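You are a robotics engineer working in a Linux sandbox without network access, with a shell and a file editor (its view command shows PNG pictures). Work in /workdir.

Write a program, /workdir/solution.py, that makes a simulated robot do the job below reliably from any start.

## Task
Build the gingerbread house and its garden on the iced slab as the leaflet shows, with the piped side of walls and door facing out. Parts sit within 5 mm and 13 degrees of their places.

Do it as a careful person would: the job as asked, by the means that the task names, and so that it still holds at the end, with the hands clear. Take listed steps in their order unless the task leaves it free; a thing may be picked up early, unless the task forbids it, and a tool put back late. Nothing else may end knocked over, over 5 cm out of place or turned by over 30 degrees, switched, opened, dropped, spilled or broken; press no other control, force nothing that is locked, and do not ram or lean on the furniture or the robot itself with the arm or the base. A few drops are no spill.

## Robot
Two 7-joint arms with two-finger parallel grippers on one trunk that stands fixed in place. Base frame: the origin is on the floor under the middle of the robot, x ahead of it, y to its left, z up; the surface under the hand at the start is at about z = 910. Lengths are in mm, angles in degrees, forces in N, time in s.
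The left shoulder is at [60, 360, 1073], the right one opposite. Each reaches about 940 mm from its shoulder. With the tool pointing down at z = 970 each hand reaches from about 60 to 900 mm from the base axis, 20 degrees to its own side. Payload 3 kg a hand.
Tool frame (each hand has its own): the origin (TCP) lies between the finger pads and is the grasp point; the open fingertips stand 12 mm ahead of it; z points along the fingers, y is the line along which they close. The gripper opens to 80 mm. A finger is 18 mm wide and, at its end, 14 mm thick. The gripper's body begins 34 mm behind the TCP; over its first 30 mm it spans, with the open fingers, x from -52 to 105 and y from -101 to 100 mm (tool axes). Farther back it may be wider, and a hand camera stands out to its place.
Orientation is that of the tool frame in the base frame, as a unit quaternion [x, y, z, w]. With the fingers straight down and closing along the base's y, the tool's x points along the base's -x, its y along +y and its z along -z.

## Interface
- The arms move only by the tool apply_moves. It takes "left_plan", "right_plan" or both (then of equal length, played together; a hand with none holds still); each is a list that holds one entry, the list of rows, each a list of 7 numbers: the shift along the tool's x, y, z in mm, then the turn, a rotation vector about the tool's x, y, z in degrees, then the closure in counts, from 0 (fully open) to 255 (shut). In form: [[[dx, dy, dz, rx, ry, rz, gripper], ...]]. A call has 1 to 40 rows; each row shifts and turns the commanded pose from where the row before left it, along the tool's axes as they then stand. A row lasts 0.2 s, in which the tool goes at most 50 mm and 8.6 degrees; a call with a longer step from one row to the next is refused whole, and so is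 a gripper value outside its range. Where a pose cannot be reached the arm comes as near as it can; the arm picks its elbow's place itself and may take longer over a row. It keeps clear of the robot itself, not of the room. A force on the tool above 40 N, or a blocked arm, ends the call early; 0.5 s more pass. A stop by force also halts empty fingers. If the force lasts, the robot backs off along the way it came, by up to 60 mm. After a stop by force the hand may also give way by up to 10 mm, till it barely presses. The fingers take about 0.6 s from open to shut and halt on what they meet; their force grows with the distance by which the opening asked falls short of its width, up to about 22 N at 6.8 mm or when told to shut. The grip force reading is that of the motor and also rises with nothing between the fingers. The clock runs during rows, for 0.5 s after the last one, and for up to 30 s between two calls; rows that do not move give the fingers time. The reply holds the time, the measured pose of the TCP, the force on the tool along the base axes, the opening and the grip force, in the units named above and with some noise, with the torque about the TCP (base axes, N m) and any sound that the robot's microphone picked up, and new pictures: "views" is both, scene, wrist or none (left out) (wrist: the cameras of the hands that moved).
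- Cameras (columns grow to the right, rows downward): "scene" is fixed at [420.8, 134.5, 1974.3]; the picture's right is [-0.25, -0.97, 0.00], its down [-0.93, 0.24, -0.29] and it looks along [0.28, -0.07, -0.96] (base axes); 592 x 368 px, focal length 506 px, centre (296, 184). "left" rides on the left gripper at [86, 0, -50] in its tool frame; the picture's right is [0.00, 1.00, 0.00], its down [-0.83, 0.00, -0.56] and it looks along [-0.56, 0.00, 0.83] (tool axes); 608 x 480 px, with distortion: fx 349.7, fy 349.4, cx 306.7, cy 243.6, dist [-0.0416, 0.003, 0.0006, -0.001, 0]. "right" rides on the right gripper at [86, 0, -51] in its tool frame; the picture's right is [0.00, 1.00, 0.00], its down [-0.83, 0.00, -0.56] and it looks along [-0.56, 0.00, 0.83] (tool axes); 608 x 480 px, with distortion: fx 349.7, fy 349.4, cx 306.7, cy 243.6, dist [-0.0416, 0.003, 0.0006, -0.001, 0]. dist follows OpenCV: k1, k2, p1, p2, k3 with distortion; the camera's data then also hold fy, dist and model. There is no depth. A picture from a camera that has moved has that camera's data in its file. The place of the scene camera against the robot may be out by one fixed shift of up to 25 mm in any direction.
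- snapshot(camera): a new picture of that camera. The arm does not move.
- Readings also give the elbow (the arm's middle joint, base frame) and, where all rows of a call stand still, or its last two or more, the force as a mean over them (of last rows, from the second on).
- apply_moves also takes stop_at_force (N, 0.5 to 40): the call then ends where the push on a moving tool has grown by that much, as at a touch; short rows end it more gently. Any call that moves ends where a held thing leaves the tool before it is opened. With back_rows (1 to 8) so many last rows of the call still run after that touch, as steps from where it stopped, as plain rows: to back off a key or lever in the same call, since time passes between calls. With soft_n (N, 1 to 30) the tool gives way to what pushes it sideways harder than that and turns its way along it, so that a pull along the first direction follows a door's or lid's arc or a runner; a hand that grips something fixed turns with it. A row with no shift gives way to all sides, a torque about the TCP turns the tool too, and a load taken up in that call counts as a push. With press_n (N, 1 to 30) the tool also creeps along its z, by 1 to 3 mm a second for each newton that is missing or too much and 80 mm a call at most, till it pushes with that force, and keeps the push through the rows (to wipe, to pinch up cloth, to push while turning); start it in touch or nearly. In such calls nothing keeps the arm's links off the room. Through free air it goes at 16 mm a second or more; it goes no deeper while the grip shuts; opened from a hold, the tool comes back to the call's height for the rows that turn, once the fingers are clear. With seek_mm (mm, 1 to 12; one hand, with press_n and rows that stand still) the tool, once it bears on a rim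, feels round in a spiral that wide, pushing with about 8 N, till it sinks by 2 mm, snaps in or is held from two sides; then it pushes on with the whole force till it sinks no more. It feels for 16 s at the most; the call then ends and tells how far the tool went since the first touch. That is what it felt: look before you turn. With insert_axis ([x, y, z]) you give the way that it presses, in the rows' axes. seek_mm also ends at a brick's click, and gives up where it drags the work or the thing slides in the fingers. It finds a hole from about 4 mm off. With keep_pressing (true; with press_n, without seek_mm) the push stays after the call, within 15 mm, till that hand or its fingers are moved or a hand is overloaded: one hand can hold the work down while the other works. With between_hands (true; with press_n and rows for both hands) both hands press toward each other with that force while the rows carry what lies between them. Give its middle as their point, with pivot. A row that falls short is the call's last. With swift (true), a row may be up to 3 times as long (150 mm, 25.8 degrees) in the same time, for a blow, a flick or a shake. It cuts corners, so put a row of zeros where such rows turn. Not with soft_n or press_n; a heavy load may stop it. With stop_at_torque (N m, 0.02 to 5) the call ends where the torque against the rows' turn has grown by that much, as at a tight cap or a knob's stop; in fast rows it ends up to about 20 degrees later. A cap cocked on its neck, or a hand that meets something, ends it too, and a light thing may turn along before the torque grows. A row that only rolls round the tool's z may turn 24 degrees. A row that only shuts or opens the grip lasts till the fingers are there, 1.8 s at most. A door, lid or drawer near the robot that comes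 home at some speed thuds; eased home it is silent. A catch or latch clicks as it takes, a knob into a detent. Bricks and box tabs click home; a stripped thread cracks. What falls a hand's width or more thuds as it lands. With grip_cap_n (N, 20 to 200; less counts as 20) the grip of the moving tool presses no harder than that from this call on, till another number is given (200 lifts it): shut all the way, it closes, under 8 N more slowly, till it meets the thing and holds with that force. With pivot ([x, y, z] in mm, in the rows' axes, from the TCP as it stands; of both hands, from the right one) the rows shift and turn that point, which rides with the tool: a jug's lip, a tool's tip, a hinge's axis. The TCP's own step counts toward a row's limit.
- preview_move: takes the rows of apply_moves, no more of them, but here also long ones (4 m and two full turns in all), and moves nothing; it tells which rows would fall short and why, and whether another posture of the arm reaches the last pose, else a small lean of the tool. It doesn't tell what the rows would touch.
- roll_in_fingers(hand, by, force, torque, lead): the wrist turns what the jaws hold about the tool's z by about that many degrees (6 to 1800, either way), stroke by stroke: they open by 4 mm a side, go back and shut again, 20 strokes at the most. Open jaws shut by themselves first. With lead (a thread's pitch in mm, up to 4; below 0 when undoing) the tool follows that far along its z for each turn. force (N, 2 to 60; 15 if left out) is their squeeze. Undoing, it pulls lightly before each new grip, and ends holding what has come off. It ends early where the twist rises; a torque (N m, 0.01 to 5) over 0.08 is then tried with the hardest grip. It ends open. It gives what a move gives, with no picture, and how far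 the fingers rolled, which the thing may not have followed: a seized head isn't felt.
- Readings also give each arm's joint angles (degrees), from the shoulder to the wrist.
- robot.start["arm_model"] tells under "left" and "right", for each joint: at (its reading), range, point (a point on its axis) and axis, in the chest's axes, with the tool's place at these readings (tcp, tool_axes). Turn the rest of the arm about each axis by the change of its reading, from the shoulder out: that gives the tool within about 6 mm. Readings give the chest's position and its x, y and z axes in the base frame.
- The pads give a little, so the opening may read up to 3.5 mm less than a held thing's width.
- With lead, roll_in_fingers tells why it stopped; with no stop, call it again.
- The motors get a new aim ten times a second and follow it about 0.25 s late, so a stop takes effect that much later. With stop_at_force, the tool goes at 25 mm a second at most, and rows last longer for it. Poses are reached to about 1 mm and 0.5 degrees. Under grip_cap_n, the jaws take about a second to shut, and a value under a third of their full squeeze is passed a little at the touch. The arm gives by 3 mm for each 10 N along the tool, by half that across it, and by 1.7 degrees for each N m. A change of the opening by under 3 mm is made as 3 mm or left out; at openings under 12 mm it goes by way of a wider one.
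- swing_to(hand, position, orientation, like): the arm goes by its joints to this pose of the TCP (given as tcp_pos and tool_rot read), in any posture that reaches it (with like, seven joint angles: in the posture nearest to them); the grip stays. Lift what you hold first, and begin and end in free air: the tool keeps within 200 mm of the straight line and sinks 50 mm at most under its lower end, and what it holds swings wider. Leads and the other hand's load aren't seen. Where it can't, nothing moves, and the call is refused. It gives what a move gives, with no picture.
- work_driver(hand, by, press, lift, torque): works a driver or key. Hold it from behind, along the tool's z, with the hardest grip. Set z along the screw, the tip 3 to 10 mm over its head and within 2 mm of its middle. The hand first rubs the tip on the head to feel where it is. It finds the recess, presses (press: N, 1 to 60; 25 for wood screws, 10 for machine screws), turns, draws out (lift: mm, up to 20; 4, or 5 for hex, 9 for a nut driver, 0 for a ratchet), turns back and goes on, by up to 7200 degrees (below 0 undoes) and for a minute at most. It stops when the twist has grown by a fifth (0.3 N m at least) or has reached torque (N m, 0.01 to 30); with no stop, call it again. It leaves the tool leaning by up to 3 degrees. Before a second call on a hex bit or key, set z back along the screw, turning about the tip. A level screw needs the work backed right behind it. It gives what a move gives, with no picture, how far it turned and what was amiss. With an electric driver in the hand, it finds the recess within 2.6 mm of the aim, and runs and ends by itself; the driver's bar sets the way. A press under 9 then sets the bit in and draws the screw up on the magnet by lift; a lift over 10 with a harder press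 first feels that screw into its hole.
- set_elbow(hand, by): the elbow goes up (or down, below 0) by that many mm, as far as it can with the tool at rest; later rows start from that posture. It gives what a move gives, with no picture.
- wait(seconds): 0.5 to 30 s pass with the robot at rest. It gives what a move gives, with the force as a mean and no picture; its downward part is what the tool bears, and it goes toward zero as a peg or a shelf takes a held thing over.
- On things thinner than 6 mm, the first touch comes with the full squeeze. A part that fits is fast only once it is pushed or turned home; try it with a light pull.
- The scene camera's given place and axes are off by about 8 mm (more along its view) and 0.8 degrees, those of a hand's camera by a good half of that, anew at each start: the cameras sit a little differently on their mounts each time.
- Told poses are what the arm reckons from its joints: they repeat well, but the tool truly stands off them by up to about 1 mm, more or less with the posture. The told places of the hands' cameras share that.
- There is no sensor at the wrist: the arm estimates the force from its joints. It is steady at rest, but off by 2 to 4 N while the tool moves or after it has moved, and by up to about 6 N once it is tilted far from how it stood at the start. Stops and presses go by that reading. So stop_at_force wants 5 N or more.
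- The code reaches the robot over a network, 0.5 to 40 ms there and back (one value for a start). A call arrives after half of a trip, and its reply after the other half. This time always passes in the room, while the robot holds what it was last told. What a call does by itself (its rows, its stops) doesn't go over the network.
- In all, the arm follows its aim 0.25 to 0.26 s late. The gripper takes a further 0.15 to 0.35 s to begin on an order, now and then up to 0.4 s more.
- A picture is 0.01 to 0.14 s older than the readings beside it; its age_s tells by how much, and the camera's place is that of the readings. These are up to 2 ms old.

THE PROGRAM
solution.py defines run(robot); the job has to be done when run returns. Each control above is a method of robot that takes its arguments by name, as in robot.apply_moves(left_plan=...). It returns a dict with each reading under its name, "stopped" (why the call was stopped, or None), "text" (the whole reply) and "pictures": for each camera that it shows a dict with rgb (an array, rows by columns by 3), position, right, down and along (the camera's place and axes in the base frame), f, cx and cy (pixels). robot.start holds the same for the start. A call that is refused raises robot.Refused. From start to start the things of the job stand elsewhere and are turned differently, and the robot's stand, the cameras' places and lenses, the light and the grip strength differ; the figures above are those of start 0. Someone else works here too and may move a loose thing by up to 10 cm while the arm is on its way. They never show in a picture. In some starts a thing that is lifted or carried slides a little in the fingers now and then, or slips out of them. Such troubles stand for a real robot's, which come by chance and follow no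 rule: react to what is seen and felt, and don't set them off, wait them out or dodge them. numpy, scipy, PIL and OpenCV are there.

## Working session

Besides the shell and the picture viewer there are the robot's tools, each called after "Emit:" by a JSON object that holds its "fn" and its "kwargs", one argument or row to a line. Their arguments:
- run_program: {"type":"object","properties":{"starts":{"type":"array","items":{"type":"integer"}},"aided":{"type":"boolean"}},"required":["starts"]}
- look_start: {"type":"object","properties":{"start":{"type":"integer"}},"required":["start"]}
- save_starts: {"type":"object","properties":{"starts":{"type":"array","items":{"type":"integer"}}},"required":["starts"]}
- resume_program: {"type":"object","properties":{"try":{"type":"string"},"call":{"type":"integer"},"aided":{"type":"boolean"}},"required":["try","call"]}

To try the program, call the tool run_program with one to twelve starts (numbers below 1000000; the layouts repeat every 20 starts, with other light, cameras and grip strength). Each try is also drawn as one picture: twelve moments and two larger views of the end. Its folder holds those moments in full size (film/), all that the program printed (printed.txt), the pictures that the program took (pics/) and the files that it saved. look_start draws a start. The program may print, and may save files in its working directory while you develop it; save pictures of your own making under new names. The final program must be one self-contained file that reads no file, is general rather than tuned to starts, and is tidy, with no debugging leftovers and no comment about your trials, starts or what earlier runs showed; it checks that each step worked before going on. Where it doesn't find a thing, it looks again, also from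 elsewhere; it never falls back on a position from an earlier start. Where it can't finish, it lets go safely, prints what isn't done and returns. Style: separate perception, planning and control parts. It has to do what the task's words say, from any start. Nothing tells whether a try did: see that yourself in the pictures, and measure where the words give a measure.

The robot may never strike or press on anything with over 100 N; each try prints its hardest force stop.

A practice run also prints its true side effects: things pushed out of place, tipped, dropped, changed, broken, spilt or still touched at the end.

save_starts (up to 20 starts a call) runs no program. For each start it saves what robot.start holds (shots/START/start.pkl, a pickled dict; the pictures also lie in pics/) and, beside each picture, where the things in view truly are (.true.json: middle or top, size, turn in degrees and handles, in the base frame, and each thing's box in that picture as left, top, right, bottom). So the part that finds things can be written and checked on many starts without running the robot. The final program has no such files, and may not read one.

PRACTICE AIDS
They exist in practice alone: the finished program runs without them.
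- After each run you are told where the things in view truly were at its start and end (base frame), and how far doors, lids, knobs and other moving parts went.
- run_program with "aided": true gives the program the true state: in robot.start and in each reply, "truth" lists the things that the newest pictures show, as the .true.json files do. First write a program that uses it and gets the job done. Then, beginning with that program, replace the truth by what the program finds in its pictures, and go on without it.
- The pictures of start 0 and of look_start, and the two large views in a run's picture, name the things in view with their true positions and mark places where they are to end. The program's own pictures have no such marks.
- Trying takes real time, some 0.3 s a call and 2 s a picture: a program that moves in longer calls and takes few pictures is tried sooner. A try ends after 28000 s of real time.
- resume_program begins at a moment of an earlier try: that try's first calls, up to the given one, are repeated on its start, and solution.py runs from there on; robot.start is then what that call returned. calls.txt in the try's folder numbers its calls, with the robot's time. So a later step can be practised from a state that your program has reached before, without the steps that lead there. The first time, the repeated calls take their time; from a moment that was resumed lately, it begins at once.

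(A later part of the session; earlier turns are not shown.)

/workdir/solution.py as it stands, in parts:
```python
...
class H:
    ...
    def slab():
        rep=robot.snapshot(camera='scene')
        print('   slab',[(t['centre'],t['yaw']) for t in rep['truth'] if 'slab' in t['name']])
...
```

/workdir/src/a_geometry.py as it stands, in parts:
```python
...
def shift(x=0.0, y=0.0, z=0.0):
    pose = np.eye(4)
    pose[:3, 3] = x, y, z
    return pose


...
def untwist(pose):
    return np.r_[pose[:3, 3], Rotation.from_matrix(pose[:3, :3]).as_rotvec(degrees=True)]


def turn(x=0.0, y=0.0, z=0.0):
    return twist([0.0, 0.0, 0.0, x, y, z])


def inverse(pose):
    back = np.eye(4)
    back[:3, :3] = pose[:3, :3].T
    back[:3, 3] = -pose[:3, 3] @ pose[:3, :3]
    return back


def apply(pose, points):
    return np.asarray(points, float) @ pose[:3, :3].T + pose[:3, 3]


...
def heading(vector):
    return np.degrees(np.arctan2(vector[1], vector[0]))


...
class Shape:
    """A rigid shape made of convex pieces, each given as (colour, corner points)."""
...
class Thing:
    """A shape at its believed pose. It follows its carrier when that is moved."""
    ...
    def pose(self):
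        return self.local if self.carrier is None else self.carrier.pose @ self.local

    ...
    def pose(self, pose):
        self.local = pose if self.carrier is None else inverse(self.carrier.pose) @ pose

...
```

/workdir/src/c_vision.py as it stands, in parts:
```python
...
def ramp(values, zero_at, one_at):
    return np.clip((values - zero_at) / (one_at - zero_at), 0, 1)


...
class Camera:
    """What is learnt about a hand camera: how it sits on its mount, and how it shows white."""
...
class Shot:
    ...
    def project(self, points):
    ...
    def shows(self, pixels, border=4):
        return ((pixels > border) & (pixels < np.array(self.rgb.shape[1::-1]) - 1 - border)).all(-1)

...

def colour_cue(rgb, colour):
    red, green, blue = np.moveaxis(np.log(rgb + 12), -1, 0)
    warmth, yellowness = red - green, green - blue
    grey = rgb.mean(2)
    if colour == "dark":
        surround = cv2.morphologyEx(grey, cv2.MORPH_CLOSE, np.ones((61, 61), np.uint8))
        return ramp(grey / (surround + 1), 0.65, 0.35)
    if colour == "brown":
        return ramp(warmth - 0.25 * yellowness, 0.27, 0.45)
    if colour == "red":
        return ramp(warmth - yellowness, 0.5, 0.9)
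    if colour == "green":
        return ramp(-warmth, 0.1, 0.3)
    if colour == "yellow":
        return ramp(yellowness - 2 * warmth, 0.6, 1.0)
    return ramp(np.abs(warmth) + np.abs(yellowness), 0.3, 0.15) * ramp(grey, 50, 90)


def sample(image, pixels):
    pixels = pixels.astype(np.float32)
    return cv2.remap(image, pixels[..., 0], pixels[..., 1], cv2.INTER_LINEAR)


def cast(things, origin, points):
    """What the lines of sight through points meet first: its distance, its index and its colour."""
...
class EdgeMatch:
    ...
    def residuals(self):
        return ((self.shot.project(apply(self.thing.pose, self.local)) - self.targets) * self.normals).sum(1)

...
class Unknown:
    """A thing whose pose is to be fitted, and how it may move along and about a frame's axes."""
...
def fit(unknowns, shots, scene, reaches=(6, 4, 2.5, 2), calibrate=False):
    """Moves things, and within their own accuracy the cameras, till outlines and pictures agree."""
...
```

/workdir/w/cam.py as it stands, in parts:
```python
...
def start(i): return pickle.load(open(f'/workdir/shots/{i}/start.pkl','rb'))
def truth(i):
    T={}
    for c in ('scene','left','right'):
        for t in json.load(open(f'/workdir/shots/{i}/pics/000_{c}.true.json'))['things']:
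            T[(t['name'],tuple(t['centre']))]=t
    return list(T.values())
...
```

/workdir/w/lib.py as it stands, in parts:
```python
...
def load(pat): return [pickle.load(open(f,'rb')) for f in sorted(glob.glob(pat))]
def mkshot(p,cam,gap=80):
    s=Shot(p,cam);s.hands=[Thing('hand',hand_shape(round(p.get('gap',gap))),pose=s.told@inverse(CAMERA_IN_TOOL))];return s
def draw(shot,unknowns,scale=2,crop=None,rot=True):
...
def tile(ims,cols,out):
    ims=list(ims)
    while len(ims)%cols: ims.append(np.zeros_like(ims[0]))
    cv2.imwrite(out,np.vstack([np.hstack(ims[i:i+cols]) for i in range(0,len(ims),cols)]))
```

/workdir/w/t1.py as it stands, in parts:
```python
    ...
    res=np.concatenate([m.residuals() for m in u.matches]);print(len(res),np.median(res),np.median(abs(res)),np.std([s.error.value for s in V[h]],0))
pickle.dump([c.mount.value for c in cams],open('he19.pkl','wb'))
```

View /workdir/w/a.png

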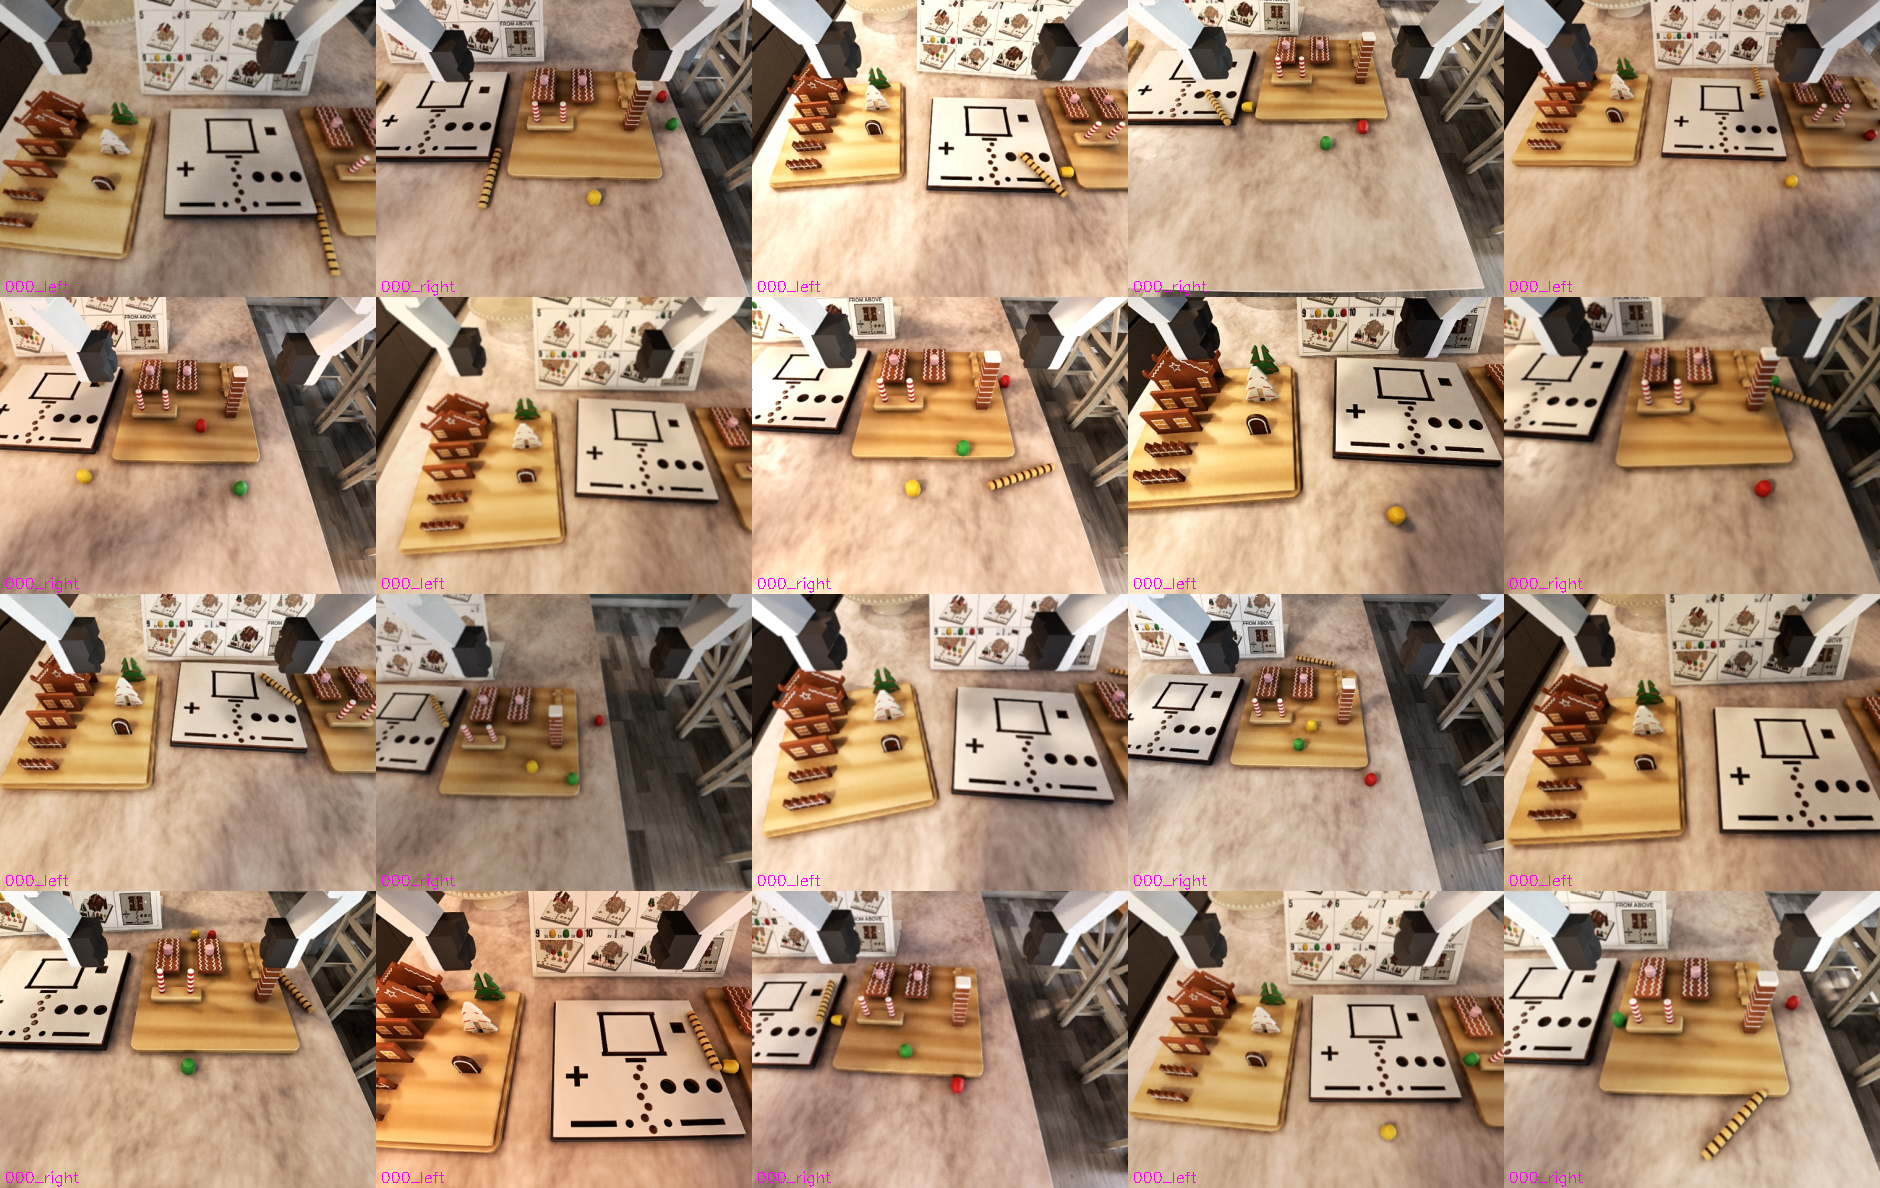

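```bash
cd /workdir/w; cat > t3.py <<'E'
from lib import *
from cam import start,truth
SH={'plain gable wall':GABLE,'star gable wall':GABLE,'gingerbread side wall':SIDE_WALL,'gingerbread fence':FENCE,'chocolate door':DOOR,'green tree biscuit':GREEN_TREE,'white tree biscuit':WHITE_TREE,'gingerbread chimney':CHIMNEY,'gingerbread roof panel':ROOF,'peppermint stick':STICK,'iced cake slab':SLAB}
def true_things(i):
    out=[]
    for t in truth(i):
        if t['name'] not in SH: continue
        sh=SH[t['name']];p=shift(*t['centre'])@turn(z=t['yaw']+90)@shift(*-sh.middle)
        out.append(Thing(t['name'],sh,None,p))
    g=[t for t in out if 'plain' in t.name];c=[t for t in out if 'chimney' in t.name]
    if g: out.append(Thing('rack',RACK,None,g[0].pose))
    if c: out.append(Thing('board',BOARD,None,c[0].pose))
    return out
def rays(shot,step=2):
    u,v=np.meshgrid(np.arange(0,608,step),np.arange(0,480,step))
    K=np.array([[shot.focal[0],0,shot.centre[0]],[0,shot.focal[1],shot.centre[1]],[0,0,1]])
    n=cv2.undistortPoints(np.float64(np.dstack([u,v]).reshape(-1,1,2)),K,shot.distortion).reshape(-1,2)
    return apply(shot.pose,np.c_[n,np.ones(len(n))]*100),u.shape
if __name__=='__main__':
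  D={}
  for i in range(40):
    T=true_things(i);slab=[t for t in T if 'slab' in t.name][0];slab.colour='dark'
    for c in ('left','right'):
        s=mkshot(start(i)['pictures'][c],Camera())
        u=Unknown(slab,[.01]*6);sup=fit([u],[s],T,(10,6,3),calibrate=True)
        P,shp=rays(s);d,o,col=cast(T+s.hands,s.pose[:3,3],P)
        lab=np.array([(T+s.hands)[k].name.split()[-1 if k!=-1 else 0] if k>=0 else 'none' for k in o])
        lab=np.char.add(np.char.add(lab,':'),col).reshape(shp)
        rgb=cv2.GaussianBlur(s.rgb,(0,0),.6)[::2,::2]
        def px(l): return rgb[cv2.erode(np.uint8(lab==l),np.ones((3,3)))>0]
        w=px('slab:white')
        if len(w)<100: continue
        w=np.median(w,0);g=w.mean()/w
        X=s.pose[:3,3]+(P-s.pose[:3,3])*((910-s.pose[2,3])/(P[:,2:]-s.pose[2,3]));X=X.reshape(*shp,3)
        lab[(lab=='none:')&(X[...,0]>400)&(X[...,0]<800)&(abs(X[...,1])<350)]='table:'
        print(i,c,w,round(sup,2))
        for l in np.unique(lab):
            p=px(l)*g
            if len(p): D.setdefault(l,[]).append(p[np.random.permutation(len(p))[:300]])
  pickle.dump(D,open('col.pkl','wb'))
  for l,v in D.items():
    v=np.vstack(v);L=np.log(v+12);q=[2,10,50,90,98]
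    print(f'{l:16}{len(v):6}',np.percentile(L[:,0]-L[:,1],q),np.percentile(L[:,1]-L[:,2],q),np.percentile(v.mean(1),q).round())
E
python t3.py > o.txt; head -80 o.txt | awk 'NR%5==0'; tail -22 o.txt
```

```text
2 left [254.11 244.86 223.8 ] 0.97
4 right [188.16 172.82 155.62] 0.98
7 left [192.27 178.98 156.82] 0.99
9 right [188.2  170.22 151.7 ] 0.98
12 left [221.74 200.45 176.65] 0.99
14 right [219.11 197.2  170.61] 0.95
17 left [203.28 190.88 171.69] 1.0
19 right [195.24 187.01 174.  ] 0.97
22 left [211.91 195.51 175.97] 0.94
24 right [216.2  198.83 179.99] 0.98
27 left [207.16 184.5  155.25] 0.98
29 right [198.19 172.51 153.81] 0.98
32 left [222.12 204.17 180.73] 1.0
34 right [201.21 186.97 175.04] 0.99
37 left [228.82 205.59 181.76] 0.99
39 right [193.48 176.78 157.41] 0.99
39 left [212.72 187.11 166.72] 0.98
39 right [193.48 176.78 157.41] 0.99
biscuit:green     7461 [-0.74 -0.7  -0.51  0.22  0.47] [0.42 0.58 0.81 0.98 1.07] [23. 30. 46. 68. 85.]
biscuit:white     9912 [-0.09 -0.06 -0.02  0.12  0.26] [-0.07 -0.03  0.02  0.09  0.15] [119. 153. 200. 239. 250.]
board:wood       22148 [0.11 0.15 0.27 0.37 0.44] [0.27 0.36 0.47 0.61 0.74] [ 27.  49. 105. 152. 173.]
door:brown        4367 [-0.03  0.04  0.49  0.72  0.87] [-0.06 -0.01  0.41  0.61  0.71] [ 17.  21.  42. 149. 210.]
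fence:brown      10886 [0.07 0.16 0.61 0.79 0.87] [0.02 0.1  0.53 0.77 0.89] [ 25.  36.  64. 133. 175.]
hand:hand        24000 [-0.14 -0.11 -0.01  0.12  0.19] [-0.15 -0.12 -0.04  0.11  0.18] [ 12.  27. 112. 233. 255.]
none:            24000 [-0.07 -0.04  0.05  0.15  0.23] [-0.09 -0.04  0.05  0.14  0.24] [ 21.  43. 154. 218. 244.]
panel:brown      20476 [0.09 0.14 0.44 0.68 0.76] [-0.01  0.03  0.25  0.57  0.68] [ 33.  44.  78. 150. 184.]
panel:pink        3142 [0.08 0.13 0.22 0.33 0.41] [-0.2  -0.15 -0.08 -0.04  0.01] [ 90. 118. 167. 207. 222.]
rack:wood        13553 [0.01 0.07 0.14 0.3  0.39] [0.2  0.28 0.4  0.53 0.64] [ 48.  95. 160. 197. 213.]
slab:black         552 [-0.02  0.    0.08  0.14  0.2 ] [-0.16 -0.11 -0.03  0.03  0.11] [ 5. 11. 20. 38. 73.]
slab:dark        18900 [0.02 0.1  0.33 0.59 0.69] [-0.03  0.02  0.15  0.35  0.48] [ 1.  2. 10. 27. 60.]
slab:white       24000 [-0.04 -0.02 -0.    0.02  0.33] [-0.04 -0.02 -0.    0.02  0.2 ] [ 53. 152. 193. 229. 246.]
table:           24000 [0.02 0.05 0.09 0.16 0.22] [-0.01  0.02  0.07  0.14  0.23] [ 58. 102. 160. 198. 220.]
wall:brown       12000 [0.07 0.27 0.67 0.76 0.82] [0.   0.16 0.59 0.73 0.83] [ 23.  33.  63. 119. 190.]
wall:piping       5080 [0.06 0.14 0.25 0.44 0.67] [0.1  0.17 0.35 0.74 1.06] [ 38.  82. 127. 173. 201.]
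chimney:brown    10949 [0.1  0.18 0.46 0.64 0.71] [-0.    0.05  0.3   0.54  0.62] [ 41.  54.  86. 150. 183.]
chimney:white     3713 [-0.08 -0.05 -0.02  0.01  0.14] [-0.08 -0.05 -0.02  0.03  0.25] [126. 178. 214. 245. 253.]
stick:white        351 [-0.07 -0.04 -0.01  0.06  0.16] [-0.07 -0.05 -0.01  0.07  0.2 ] [110. 155. 207. 240. 250.]
stick:red            1 [0.61 0.61 0.61 0.61 0.61] [0.41 0.41 0.41 0.41 0.41] [76. 76. 76. 76. 76.]
```

```bash
cd /workdir/w; cat > t4.py <<'E'
from lib import *
from cam import start
from t3 import true_things,rays
# 2D chroma histogram of balanced pictures, coloured by mean colour
H=np.zeros((450,600,3));N=np.zeros((450,600))
G={}
for i in range(40):
    T=true_things(i);slab=[t for t in T if 'slab' in t.name][0];slab.colour='dark'
    for c in ('left','right'):
        s=mkshot(start(i)['pictures'][c],Camera())
        u=Unknown(slab,[.01]*6);sup=fit([u],[s],T,(10,6,3),calibrate=True)
        pts=apply(slab.pose,[(x,y,0) for x in range(-160,80,8) for y in range(-125,130,8)]);px=s.project(pts);px=px[s.shows(px)]
        w=np.median(sample(s.rgb,px[None])[0],0);g=np.float32(w.mean()/w);G[i,c]=(g,s.camera.mount.value)
        rgb=cv2.GaussianBlur(s.rgb,(0,0),.6)*g
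        sd=np.sqrt(np.maximum(cv2.blur(np.log(rgb+12)**2,(3,3))-cv2.blur(np.log(rgb+12),(3,3))**2,0)).max(2)
        v=rgb[(sd<.07)];L=np.log(v+12)
        a=np.clip(((L[:,0]-L[:,1]+1.2)*200).astype(int),0,599);b=np.clip(449-((L[:,1]-L[:,2]+.3)*200).astype(int),0,449)
        np.add.at(H,(b,a),v);np.add.at(N,(b,a),1)
pickle.dump(G,open('gains.pkl','wb'))
im=np.uint8(np.clip(H/np.maximum(N,1)[...,None]*1.3,0,255))[:,:,::-1].copy();im[N==0]=255
d=cv2.applyColorMap(np.uint8(np.clip(np.log(N+1)*35,0,255)),cv2.COLORMAP_JET)
for m in (im,d):
  for x in np.arange(-1,1.8,.2): cv2.line(m,(int((x+1.2)*200),0),(int((x+1.2)*200),449),(128,128,128),1);cv2.putText(m,f'{x:.1f}',(int((x+1.2)*200),10),0,.35,(255,0,255))
  for y in np.arange(-.2,1.9,.2): cv2.line(m,(0,449-int((y+.3)*200)),(599,449-int((y+.3)*200)),(128,128,128),1);cv2.putText(m,f'{y:.1f}',(0,449-int((y+.3)*200)),0,.35,(255,0,255))
cv2.imwrite('a.png',cv2.resize(np.hstack([im,d]),None,fx=1.4,fy=1.4))
E
python t4.py
```

```text
(no output)
```

View /workdir/w/a.png

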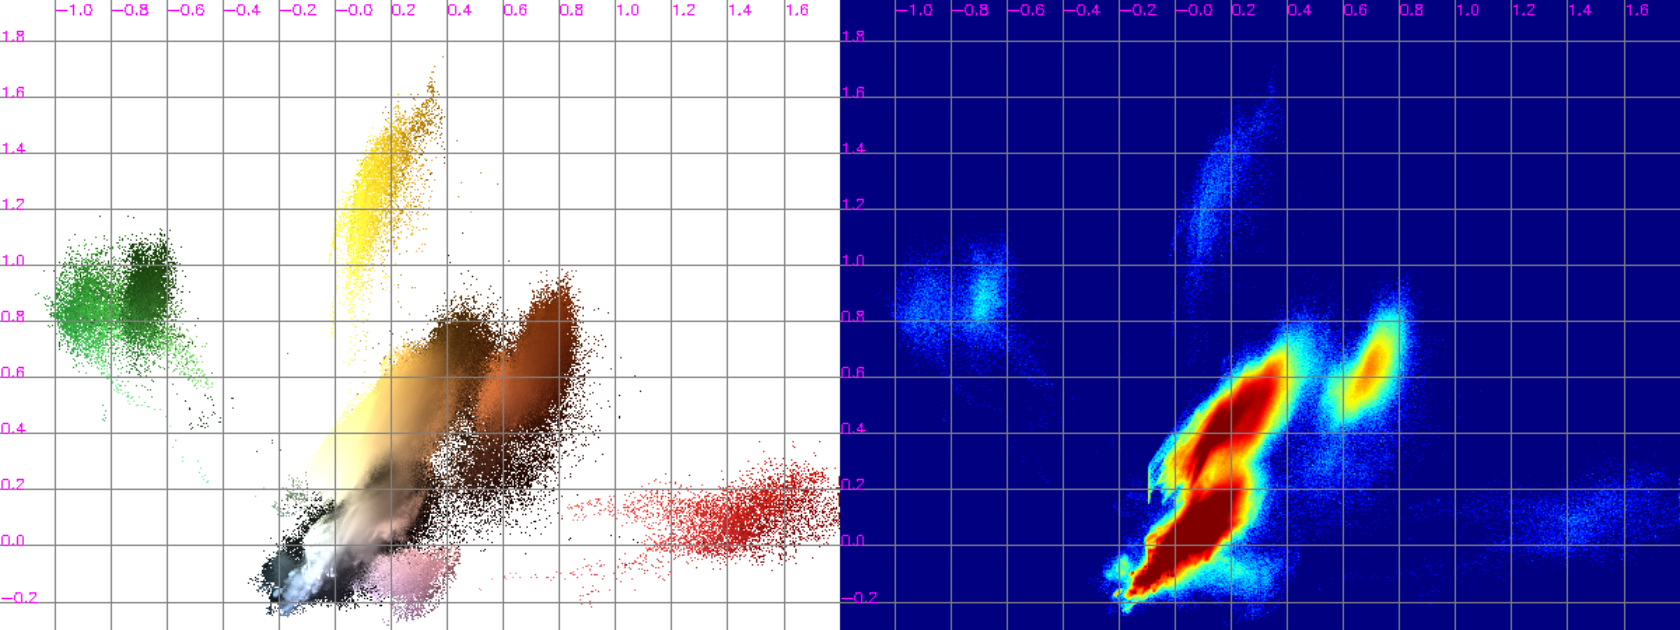

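```bash
cd /workdir; python - <<'E'
import re
s=open('src/c_vision.py').read()
a=s.index('def colour_cue');b=s.index('def sample')
s=s[:a]+'''def colour_cue(rgb, colour):
    red, green, blue = np.moveaxis(np.log(rgb + 12), -1, 0)
    warmth, yellowness = red - green, green - blue
    grey = rgb.mean(2)
    if colour == "dark":
        surround = cv2.morphologyEx(grey, cv2.MORPH_CLOSE, np.ones((61, 61), np.uint8))
        return ramp(grey / (surround + 1), 0.65, 0.35)
    if colour == "brown":
        return ramp(warmth - 0.4 * yellowness, 0.18, 0.38) * ramp(warmth - yellowness, 1.0, 0.6)
    if colour == "red":
        return ramp(warmth - yellowness, 0.25, 0.65)
    if colour == "green":
        return ramp(-warmth, 0.15, 0.45)
    if colour == "yellow":
        return ramp(yellowness - 1.3 * warmth, 0.45, 0.75) * ramp(-warmth, 0.4, 0.2)
    return ramp(np.abs(warmth) + np.abs(yellowness), 0.36, 0.16) * ramp(grey, 50, 90)


'''+s[b:]
open('src/c_vision.py','w').write(s)
E
cd w; cat > t5.py <<'E'
from lib import *
from t3 import true_things
import cam
he=pickle.load(open('he19.pkl','rb'));G=pickle.load(open('gains.pkl','rb'))
cams=[Camera(),Camera()]
for c,h,n in zip(cams,he,('left','right')): c.mount.value=h;c.gains=G[19,n][0]
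L=[mkshot(p,cams[0]) for p in load('../runs/005_start19/v*_lb.pkl')]
Rb=[mkshot(p,cams[1]) for p in load('../runs/005_start19/v*_rb.pkl')]
T=true_things(19)
for t in T:
    t.colour={'biscuit':t.name.split()[0],'stick':'red','slab':'dark'}.get(t.name.split()[-1],'brown')
def face(shot,t,w,h,s=7,x=-3.5):
    a=np.arange(w[0],w[1],1/s);b=np.arange(h[1],h[0],-1/s);A,B=np.meshgrid(a,b)
    uv=shot.project(apply(t.pose,np.dstack([A*0+x,-A,B]))).astype('f4')
    im=np.uint8(np.clip(cv2.remap(shot.rgb,uv[...,0],uv[...,1],cv2.INTER_CUBIC),0,255))[:,:,::-1].copy()
    for c,p in t.shape.pieces:
        q=cv2.convexHull(np.int32(np.c_[(-p[:,1]-w[0])*s,(h[1]-p[:,2])*s]));cv2.polylines(im,[q],True,(0,255,0),1)
    for v in range(int(w[0])//10*10,int(w[1]),10): cv2.putText(im,str(v),(int((v-w[0])*s)-6,im.shape[0]-12),0,.35,(255,0,0));cv2.line(im,(int((v-w[0])*s),im.shape[0]-8),(int((v-w[0])*s),im.shape[0]),(255,0,0))
    for v in range(0,int(h[1]),10): cv2.putText(im,str(v),(9,int((h[1]-v)*s)+3),0,.35,(255,0,0));cv2.line(im,(0,int((h[1]-v)*s)),(8,int((h[1]-v)*s)),(255,0,0))
    return im
if __name__=='__main__':
  for t in T:
    if t.name in('rack','board') or 'slab' in t.name or 'chim' in t.name: continue
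    p0=t.pose;u=Unknown(t,[3,3,1,1,1,3],t.pose)
    sup=fit([u],L if p0[1,3]>0 else Rb,T)
    print(t.name,round(sup,2),untwist(inverse(p0)@t.pose),[m.expected for m in u.matches])
  pickle.dump([t.pose for t in T],open('p19.pkl','wb'))
else:
  for t,p in zip(T,pickle.load(open('p19.pkl','rb'))): t.pose=p
E
python t5.py
```

```text
plain gable wall 0.78 [-0.13  0.66  0.59  0.16  0.33  0.07] [54, 82, 87, 103, 51, 55, 46, 39, 93, 100, 0, 103, 0, 33, 120]
star gable wall 0.76 [ 0.82  0.01  0.18  0.02  0.1  -0.07] [46, 64, 62, 78, 15, 21, 34, 35, 101, 92, 27, 107, 0, 43, 116]
gingerbread side wall 0.83 [-0.06  0.48 -1.72  0.06  0.13 -0.18] [0, 0, 39, 72, 3, 10, 11, 15, 69, 70, 45, 69, 72, 67, 72]
gingerbread roof panel 0.6 [ 0.84  2.   -0.32 -1.57  0.43  0.51] [134, 102, 114, 115, 0, 134]
gingerbread fence 0.91 [ 0.74  0.41  0.32 -0.02 -0.01 -0.04] [10, 70, 0, 0, 0, 0, 9, 0, 59, 55, 52, 62, 70, 60, 70]
peppermint stick 0.92 [-0.61  0.99  0.61  0.14  0.08 -4.09] [31, 69, 49, 64, 0, 44]
gingerbread side wall 0.89 [ 0.14 -0.26 -1.49  0.06 -0.02 -0.23] [28, 46, 74, 0, 0, 15, 8, 0, 59, 71, 71, 54, 74, 53, 54]
gingerbread roof panel 0.8 [ 1.34  2.   -0.75 -1.28  0.21  0.25] [134, 125, 128, 134, 71, 134]
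gingerbread fence 0.95 [ 0.13  0.01  0.41  0.01 -0.17  0.  ] [37, 70, 0, 0, 0, 0, 0, 0, 14, 58, 51, 67, 70, 64, 70]
peppermint stick 0.83 [-0.67  1.19  0.45 -0.08 -0.04 -1.57] [25, 62, 44, 62, 0, 43]
chocolate door 0.73 [-0.31 -0.18 -0.32 -0.32  0.13 -1.93] [41, 43, 0, 0, 0, 44, 44, 42, 16, 38, 38, 30, 41, 44, 41]
green tree biscuit 0.73 [ 0.08  0.39 -0.11  0.19 -0.01  0.28] [39, 41, 101, 79, 123, 94, 29, 100, 71, 58, 29, 77, 0, 55, 73]
white tree biscuit 0.58 [ 1.64  0.01 -0.73  0.12 -0.78  2.2 ] [55, 110, 44, 27, 90, 112, 116, 87, 49, 52, 19, 53, 11, 96, 92]
```

```bash
cd /workdir/w; cat > t6.py <<'E'
from t5 import *
N=lambda s,k=0:[t for t in T if s in t.name][k]
def pad(im,h,w): return cv2.copyMakeBorder(im,0,h-im.shape[0],0,w-im.shape[1],0)
a=[face(L[2],N('star'),(-66,66),(-2,97)),face(L[2],N('side',0),(-42,42),(-2,97))]
b=[face(L[4],N('green'),(-33,33),(-2,82)),face(L[5],N('white'),(-33,33),(-2,82)),face(L[6],N('door'),(-20,20),(-2,82)),face(L[0],N('fence',1),(-33,33),(-2,82))]
a=np.hstack(a);b=np.hstack(b);w=max(a.shape[1],b.shape[1])
cv2.imwrite('a.png',np.vstack([pad(a,a.shape[0],w),pad(b,b.shape[0],w)]))
E
python t6.py
```

```text
(no output)
```

View /workdir/w/a.png

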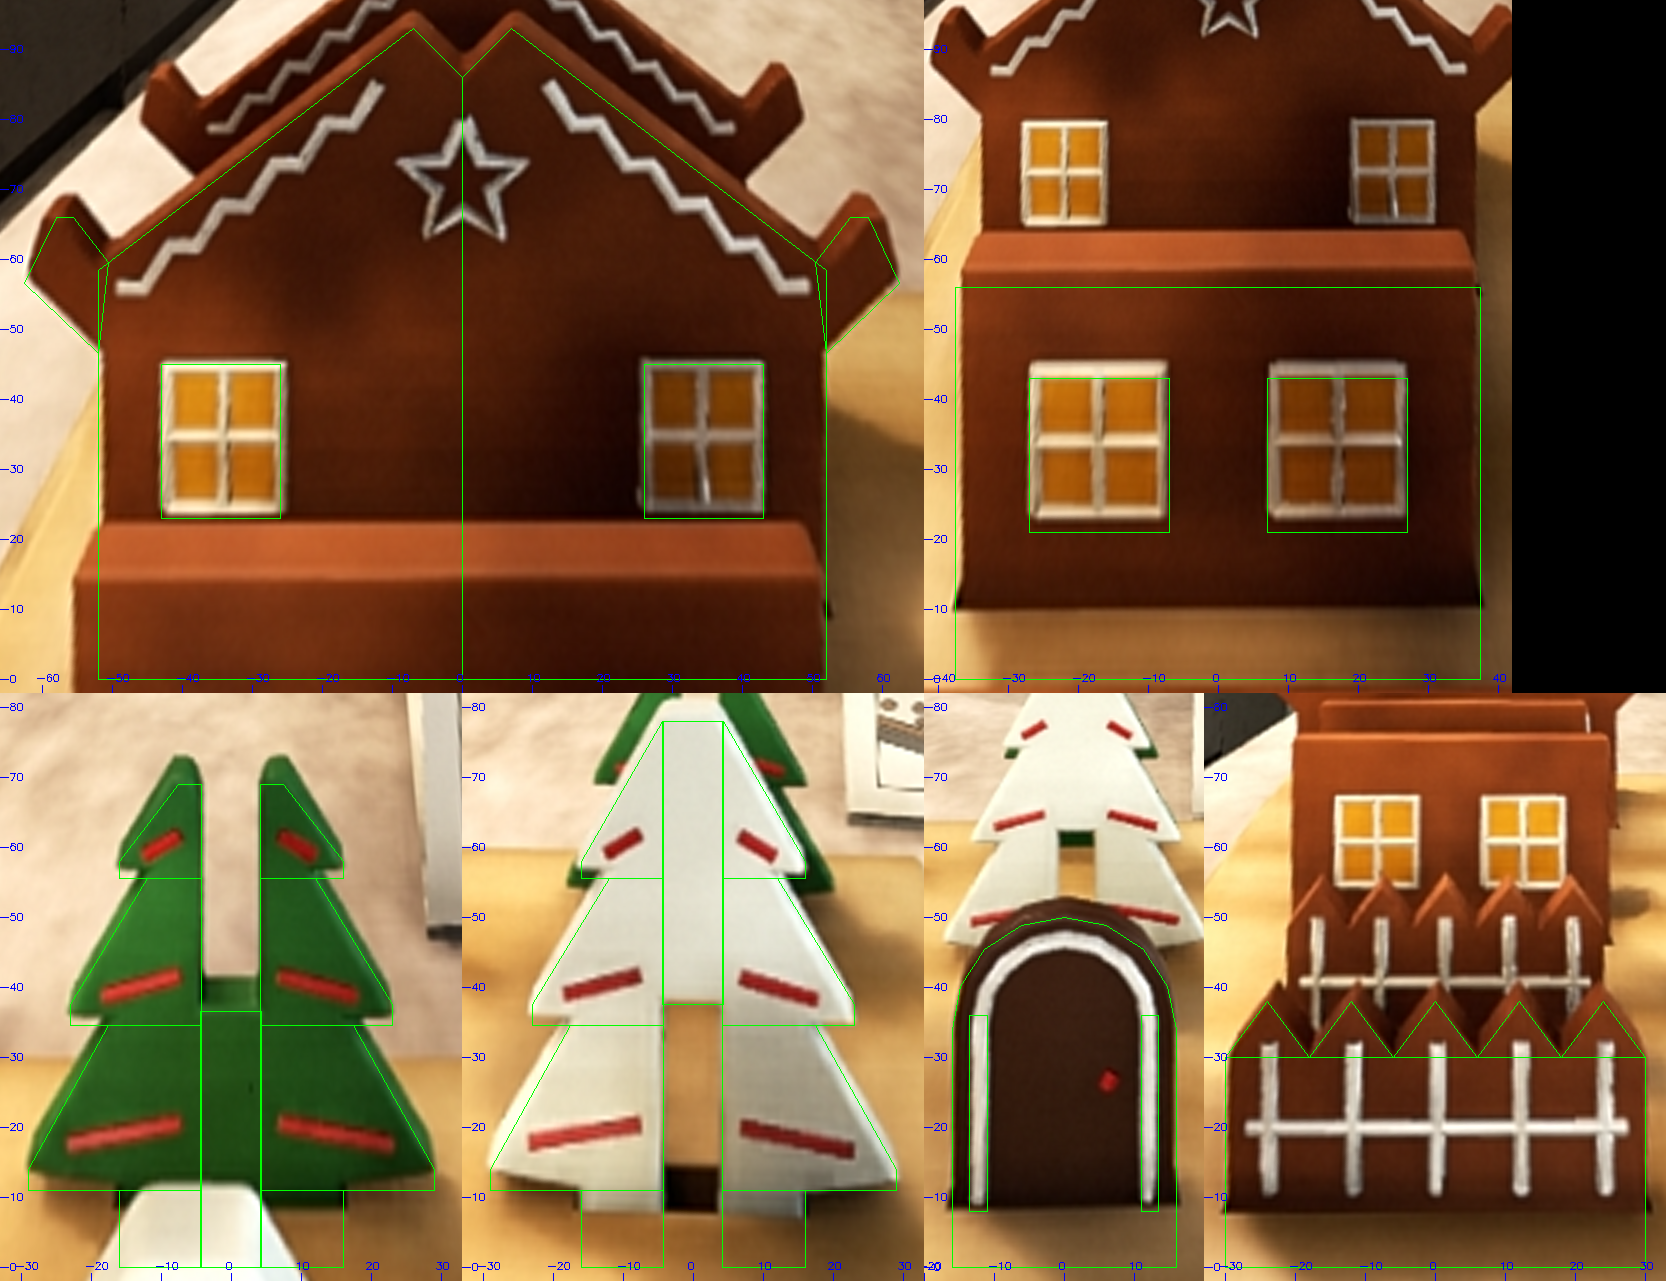

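```bash
cd /workdir/w; cat > t7.py <<'E'
from t5 import *
N=lambda s,k=0:[t for t in T if s in t.name][k]
t=N('side',0);t.pose=shift(z=1.7)@t.pose
u=Unknown(t,[.01]*6,t.pose);fit([u],L,T,(2,))
tile([draw(L[i],[u],3,(t.middle,220)) for i in (2,3,8,9,10,11,12,14)],4,'a.png')
for i,m in enumerate(u.matches): print(i,np.round(np.percentile(m.residuals(),[10,50,90]),2) if len(m.local) else '',L[i].error.value[:3])
E
python t7.py
```

```text
0  [0. 0. 0.]
1  [0. 0. 0.]
2 [-0.08  0.24  2.57] [ 0.29 -0.39 -0.65]
3 [-0.23  0.01  1.32] [ 0.11  0.18 -0.17]
4 [-3.48 -1.49  1.65] [-0.05  0.05  0.08]
5 [-0.57  0.14  0.23] [-0.44  0.16  0.29]
6 [-0.46 -0.01  0.57] [-0.24 -0.12  0.16]
7 [-0.27  0.38  0.64] [-0.35  0.42  0.32]
8 [-0.12  0.44  0.96] [ 0.01  0.04 -0.59]
9 [-0.15  0.26  1.3 ] [ 0.52  0.24 -0.29]
10 [-0.07  0.36  3.42] [-0.38  0.49 -0.08]
11 [-0.09  0.55  0.98] [-0.17  0.43 -0.51]
12 [-0.13  1.15  1.75] [ 0.05  0.61 -0.75]
13 [-0.12  1.04  1.61] [ 0.09  0.13 -0.28]
14 [-0.18  0.29  1.41] [-0.09  0.14 -0.52]
```

View /workdir/w/a.png

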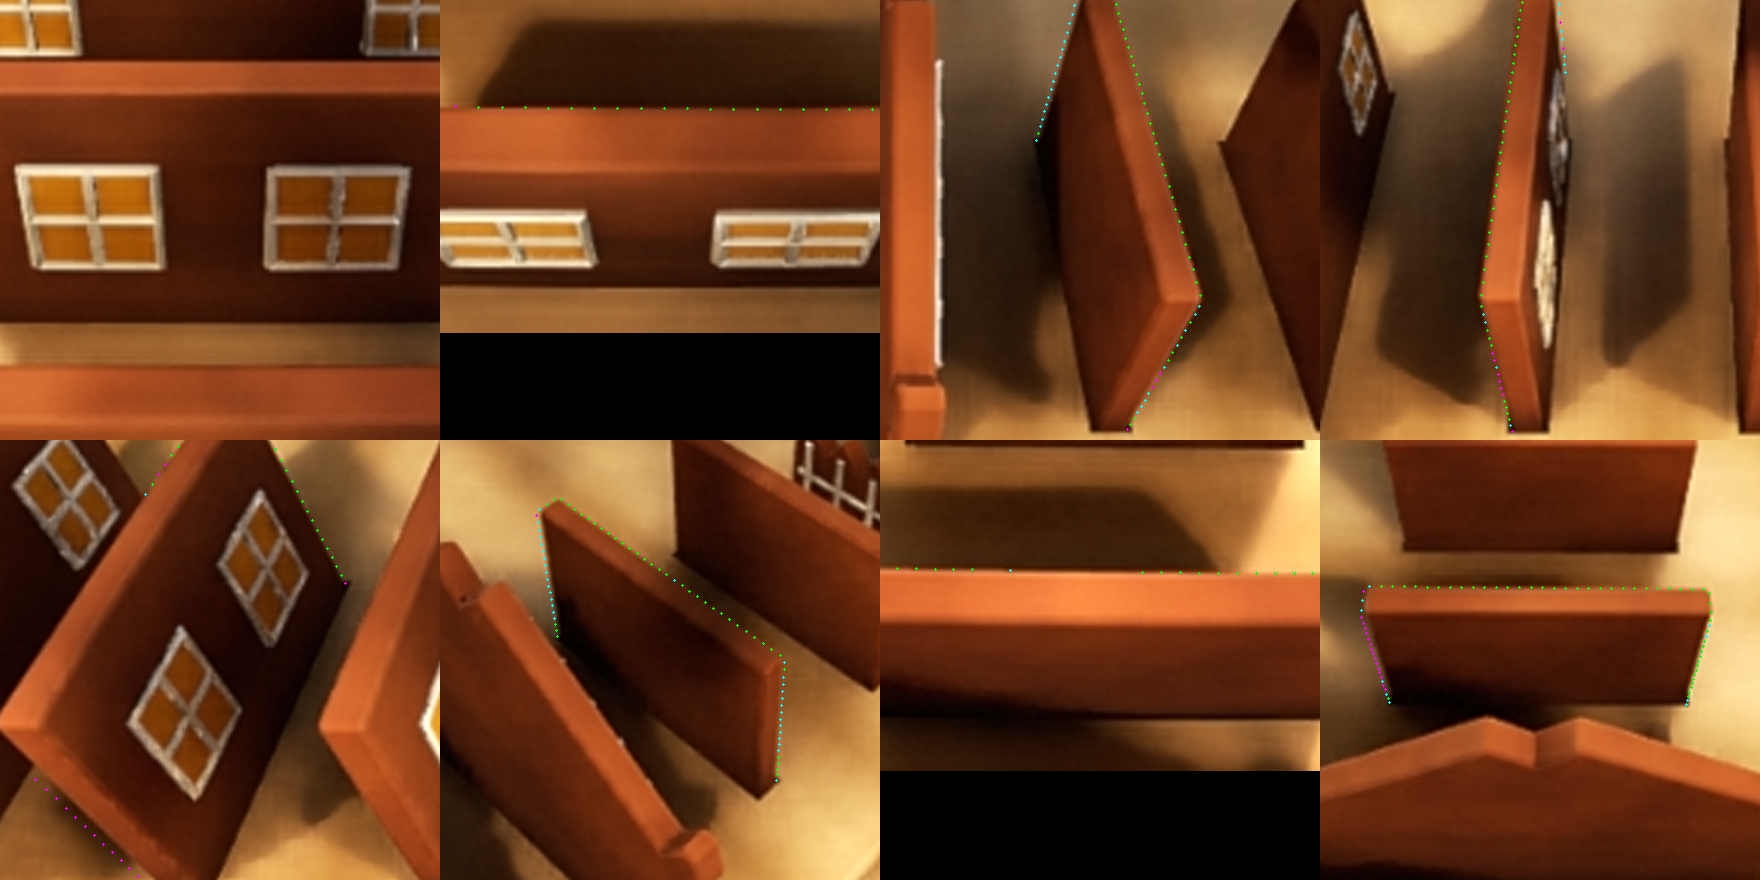

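```bash
cd /workdir/w; cat > t6.py <<'E'
from t5 import *
from cam import truth
N=lambda s,k=0:[t for t in T if s in t.name][k]
def pad(im,h,w): return cv2.copyMakeBorder(im,0,h-im.shape[0],0,w-im.shape[1],0)
def facing(t,shot):
    e=apply(inverse(t.pose),shot.pose[:3,3]);return Thing('',t.shape,None,t.pose@turn(z=heading(-e)))
w=[t for t in truth(19) if 'wafer' in t['name']][0];print(w)
wf=Thing('w',WAFER,'brown',shift(*w['centre'])@turn(z=w['yaw']+90)@turn(y=90)@shift(z=-56))
r=N('roof',1);rt=Thing('',Shape([(c,apply(turn(y=-90)@shift(x=55,z=-3.5),p)) for c,p in ROOF.pieces]),None,r.pose@inverse(turn(y=-90)@shift(x=55,z=-3.5)))
a=[face(Rb[2],facing(N('stick',1),Rb[2]),(-12,12),(-4,118),7,-5),face(Rb[1],facing(N('stick',1),Rb[1]),(-12,12),(-4,118),7,-5),
 face(Rb[4],facing(wf,Rb[4]),(-14,14),(-4,118),7,-6),face(Rb[5],facing(wf,Rb[5]),(-14,14),(-4,118),7,-6),face(Rb[0],rt,(-32,32),(-4,118)),face(L[11],N('white'),(-33,33),(-4,118),7,3.5)]
cv2.imwrite('a.png',np.hstack(a))
E
python t6.py
```

```text
{'name': 'wafer roll', 'centre': [658.0, -562.0, 916.0], 'size': [13.0, 112.0, 13.0], 'yaw': -108.0, 'tilt': 154, 'foot_top_z': [908.0, 925.0], 'box': [123, 251, 137, 315]}
```

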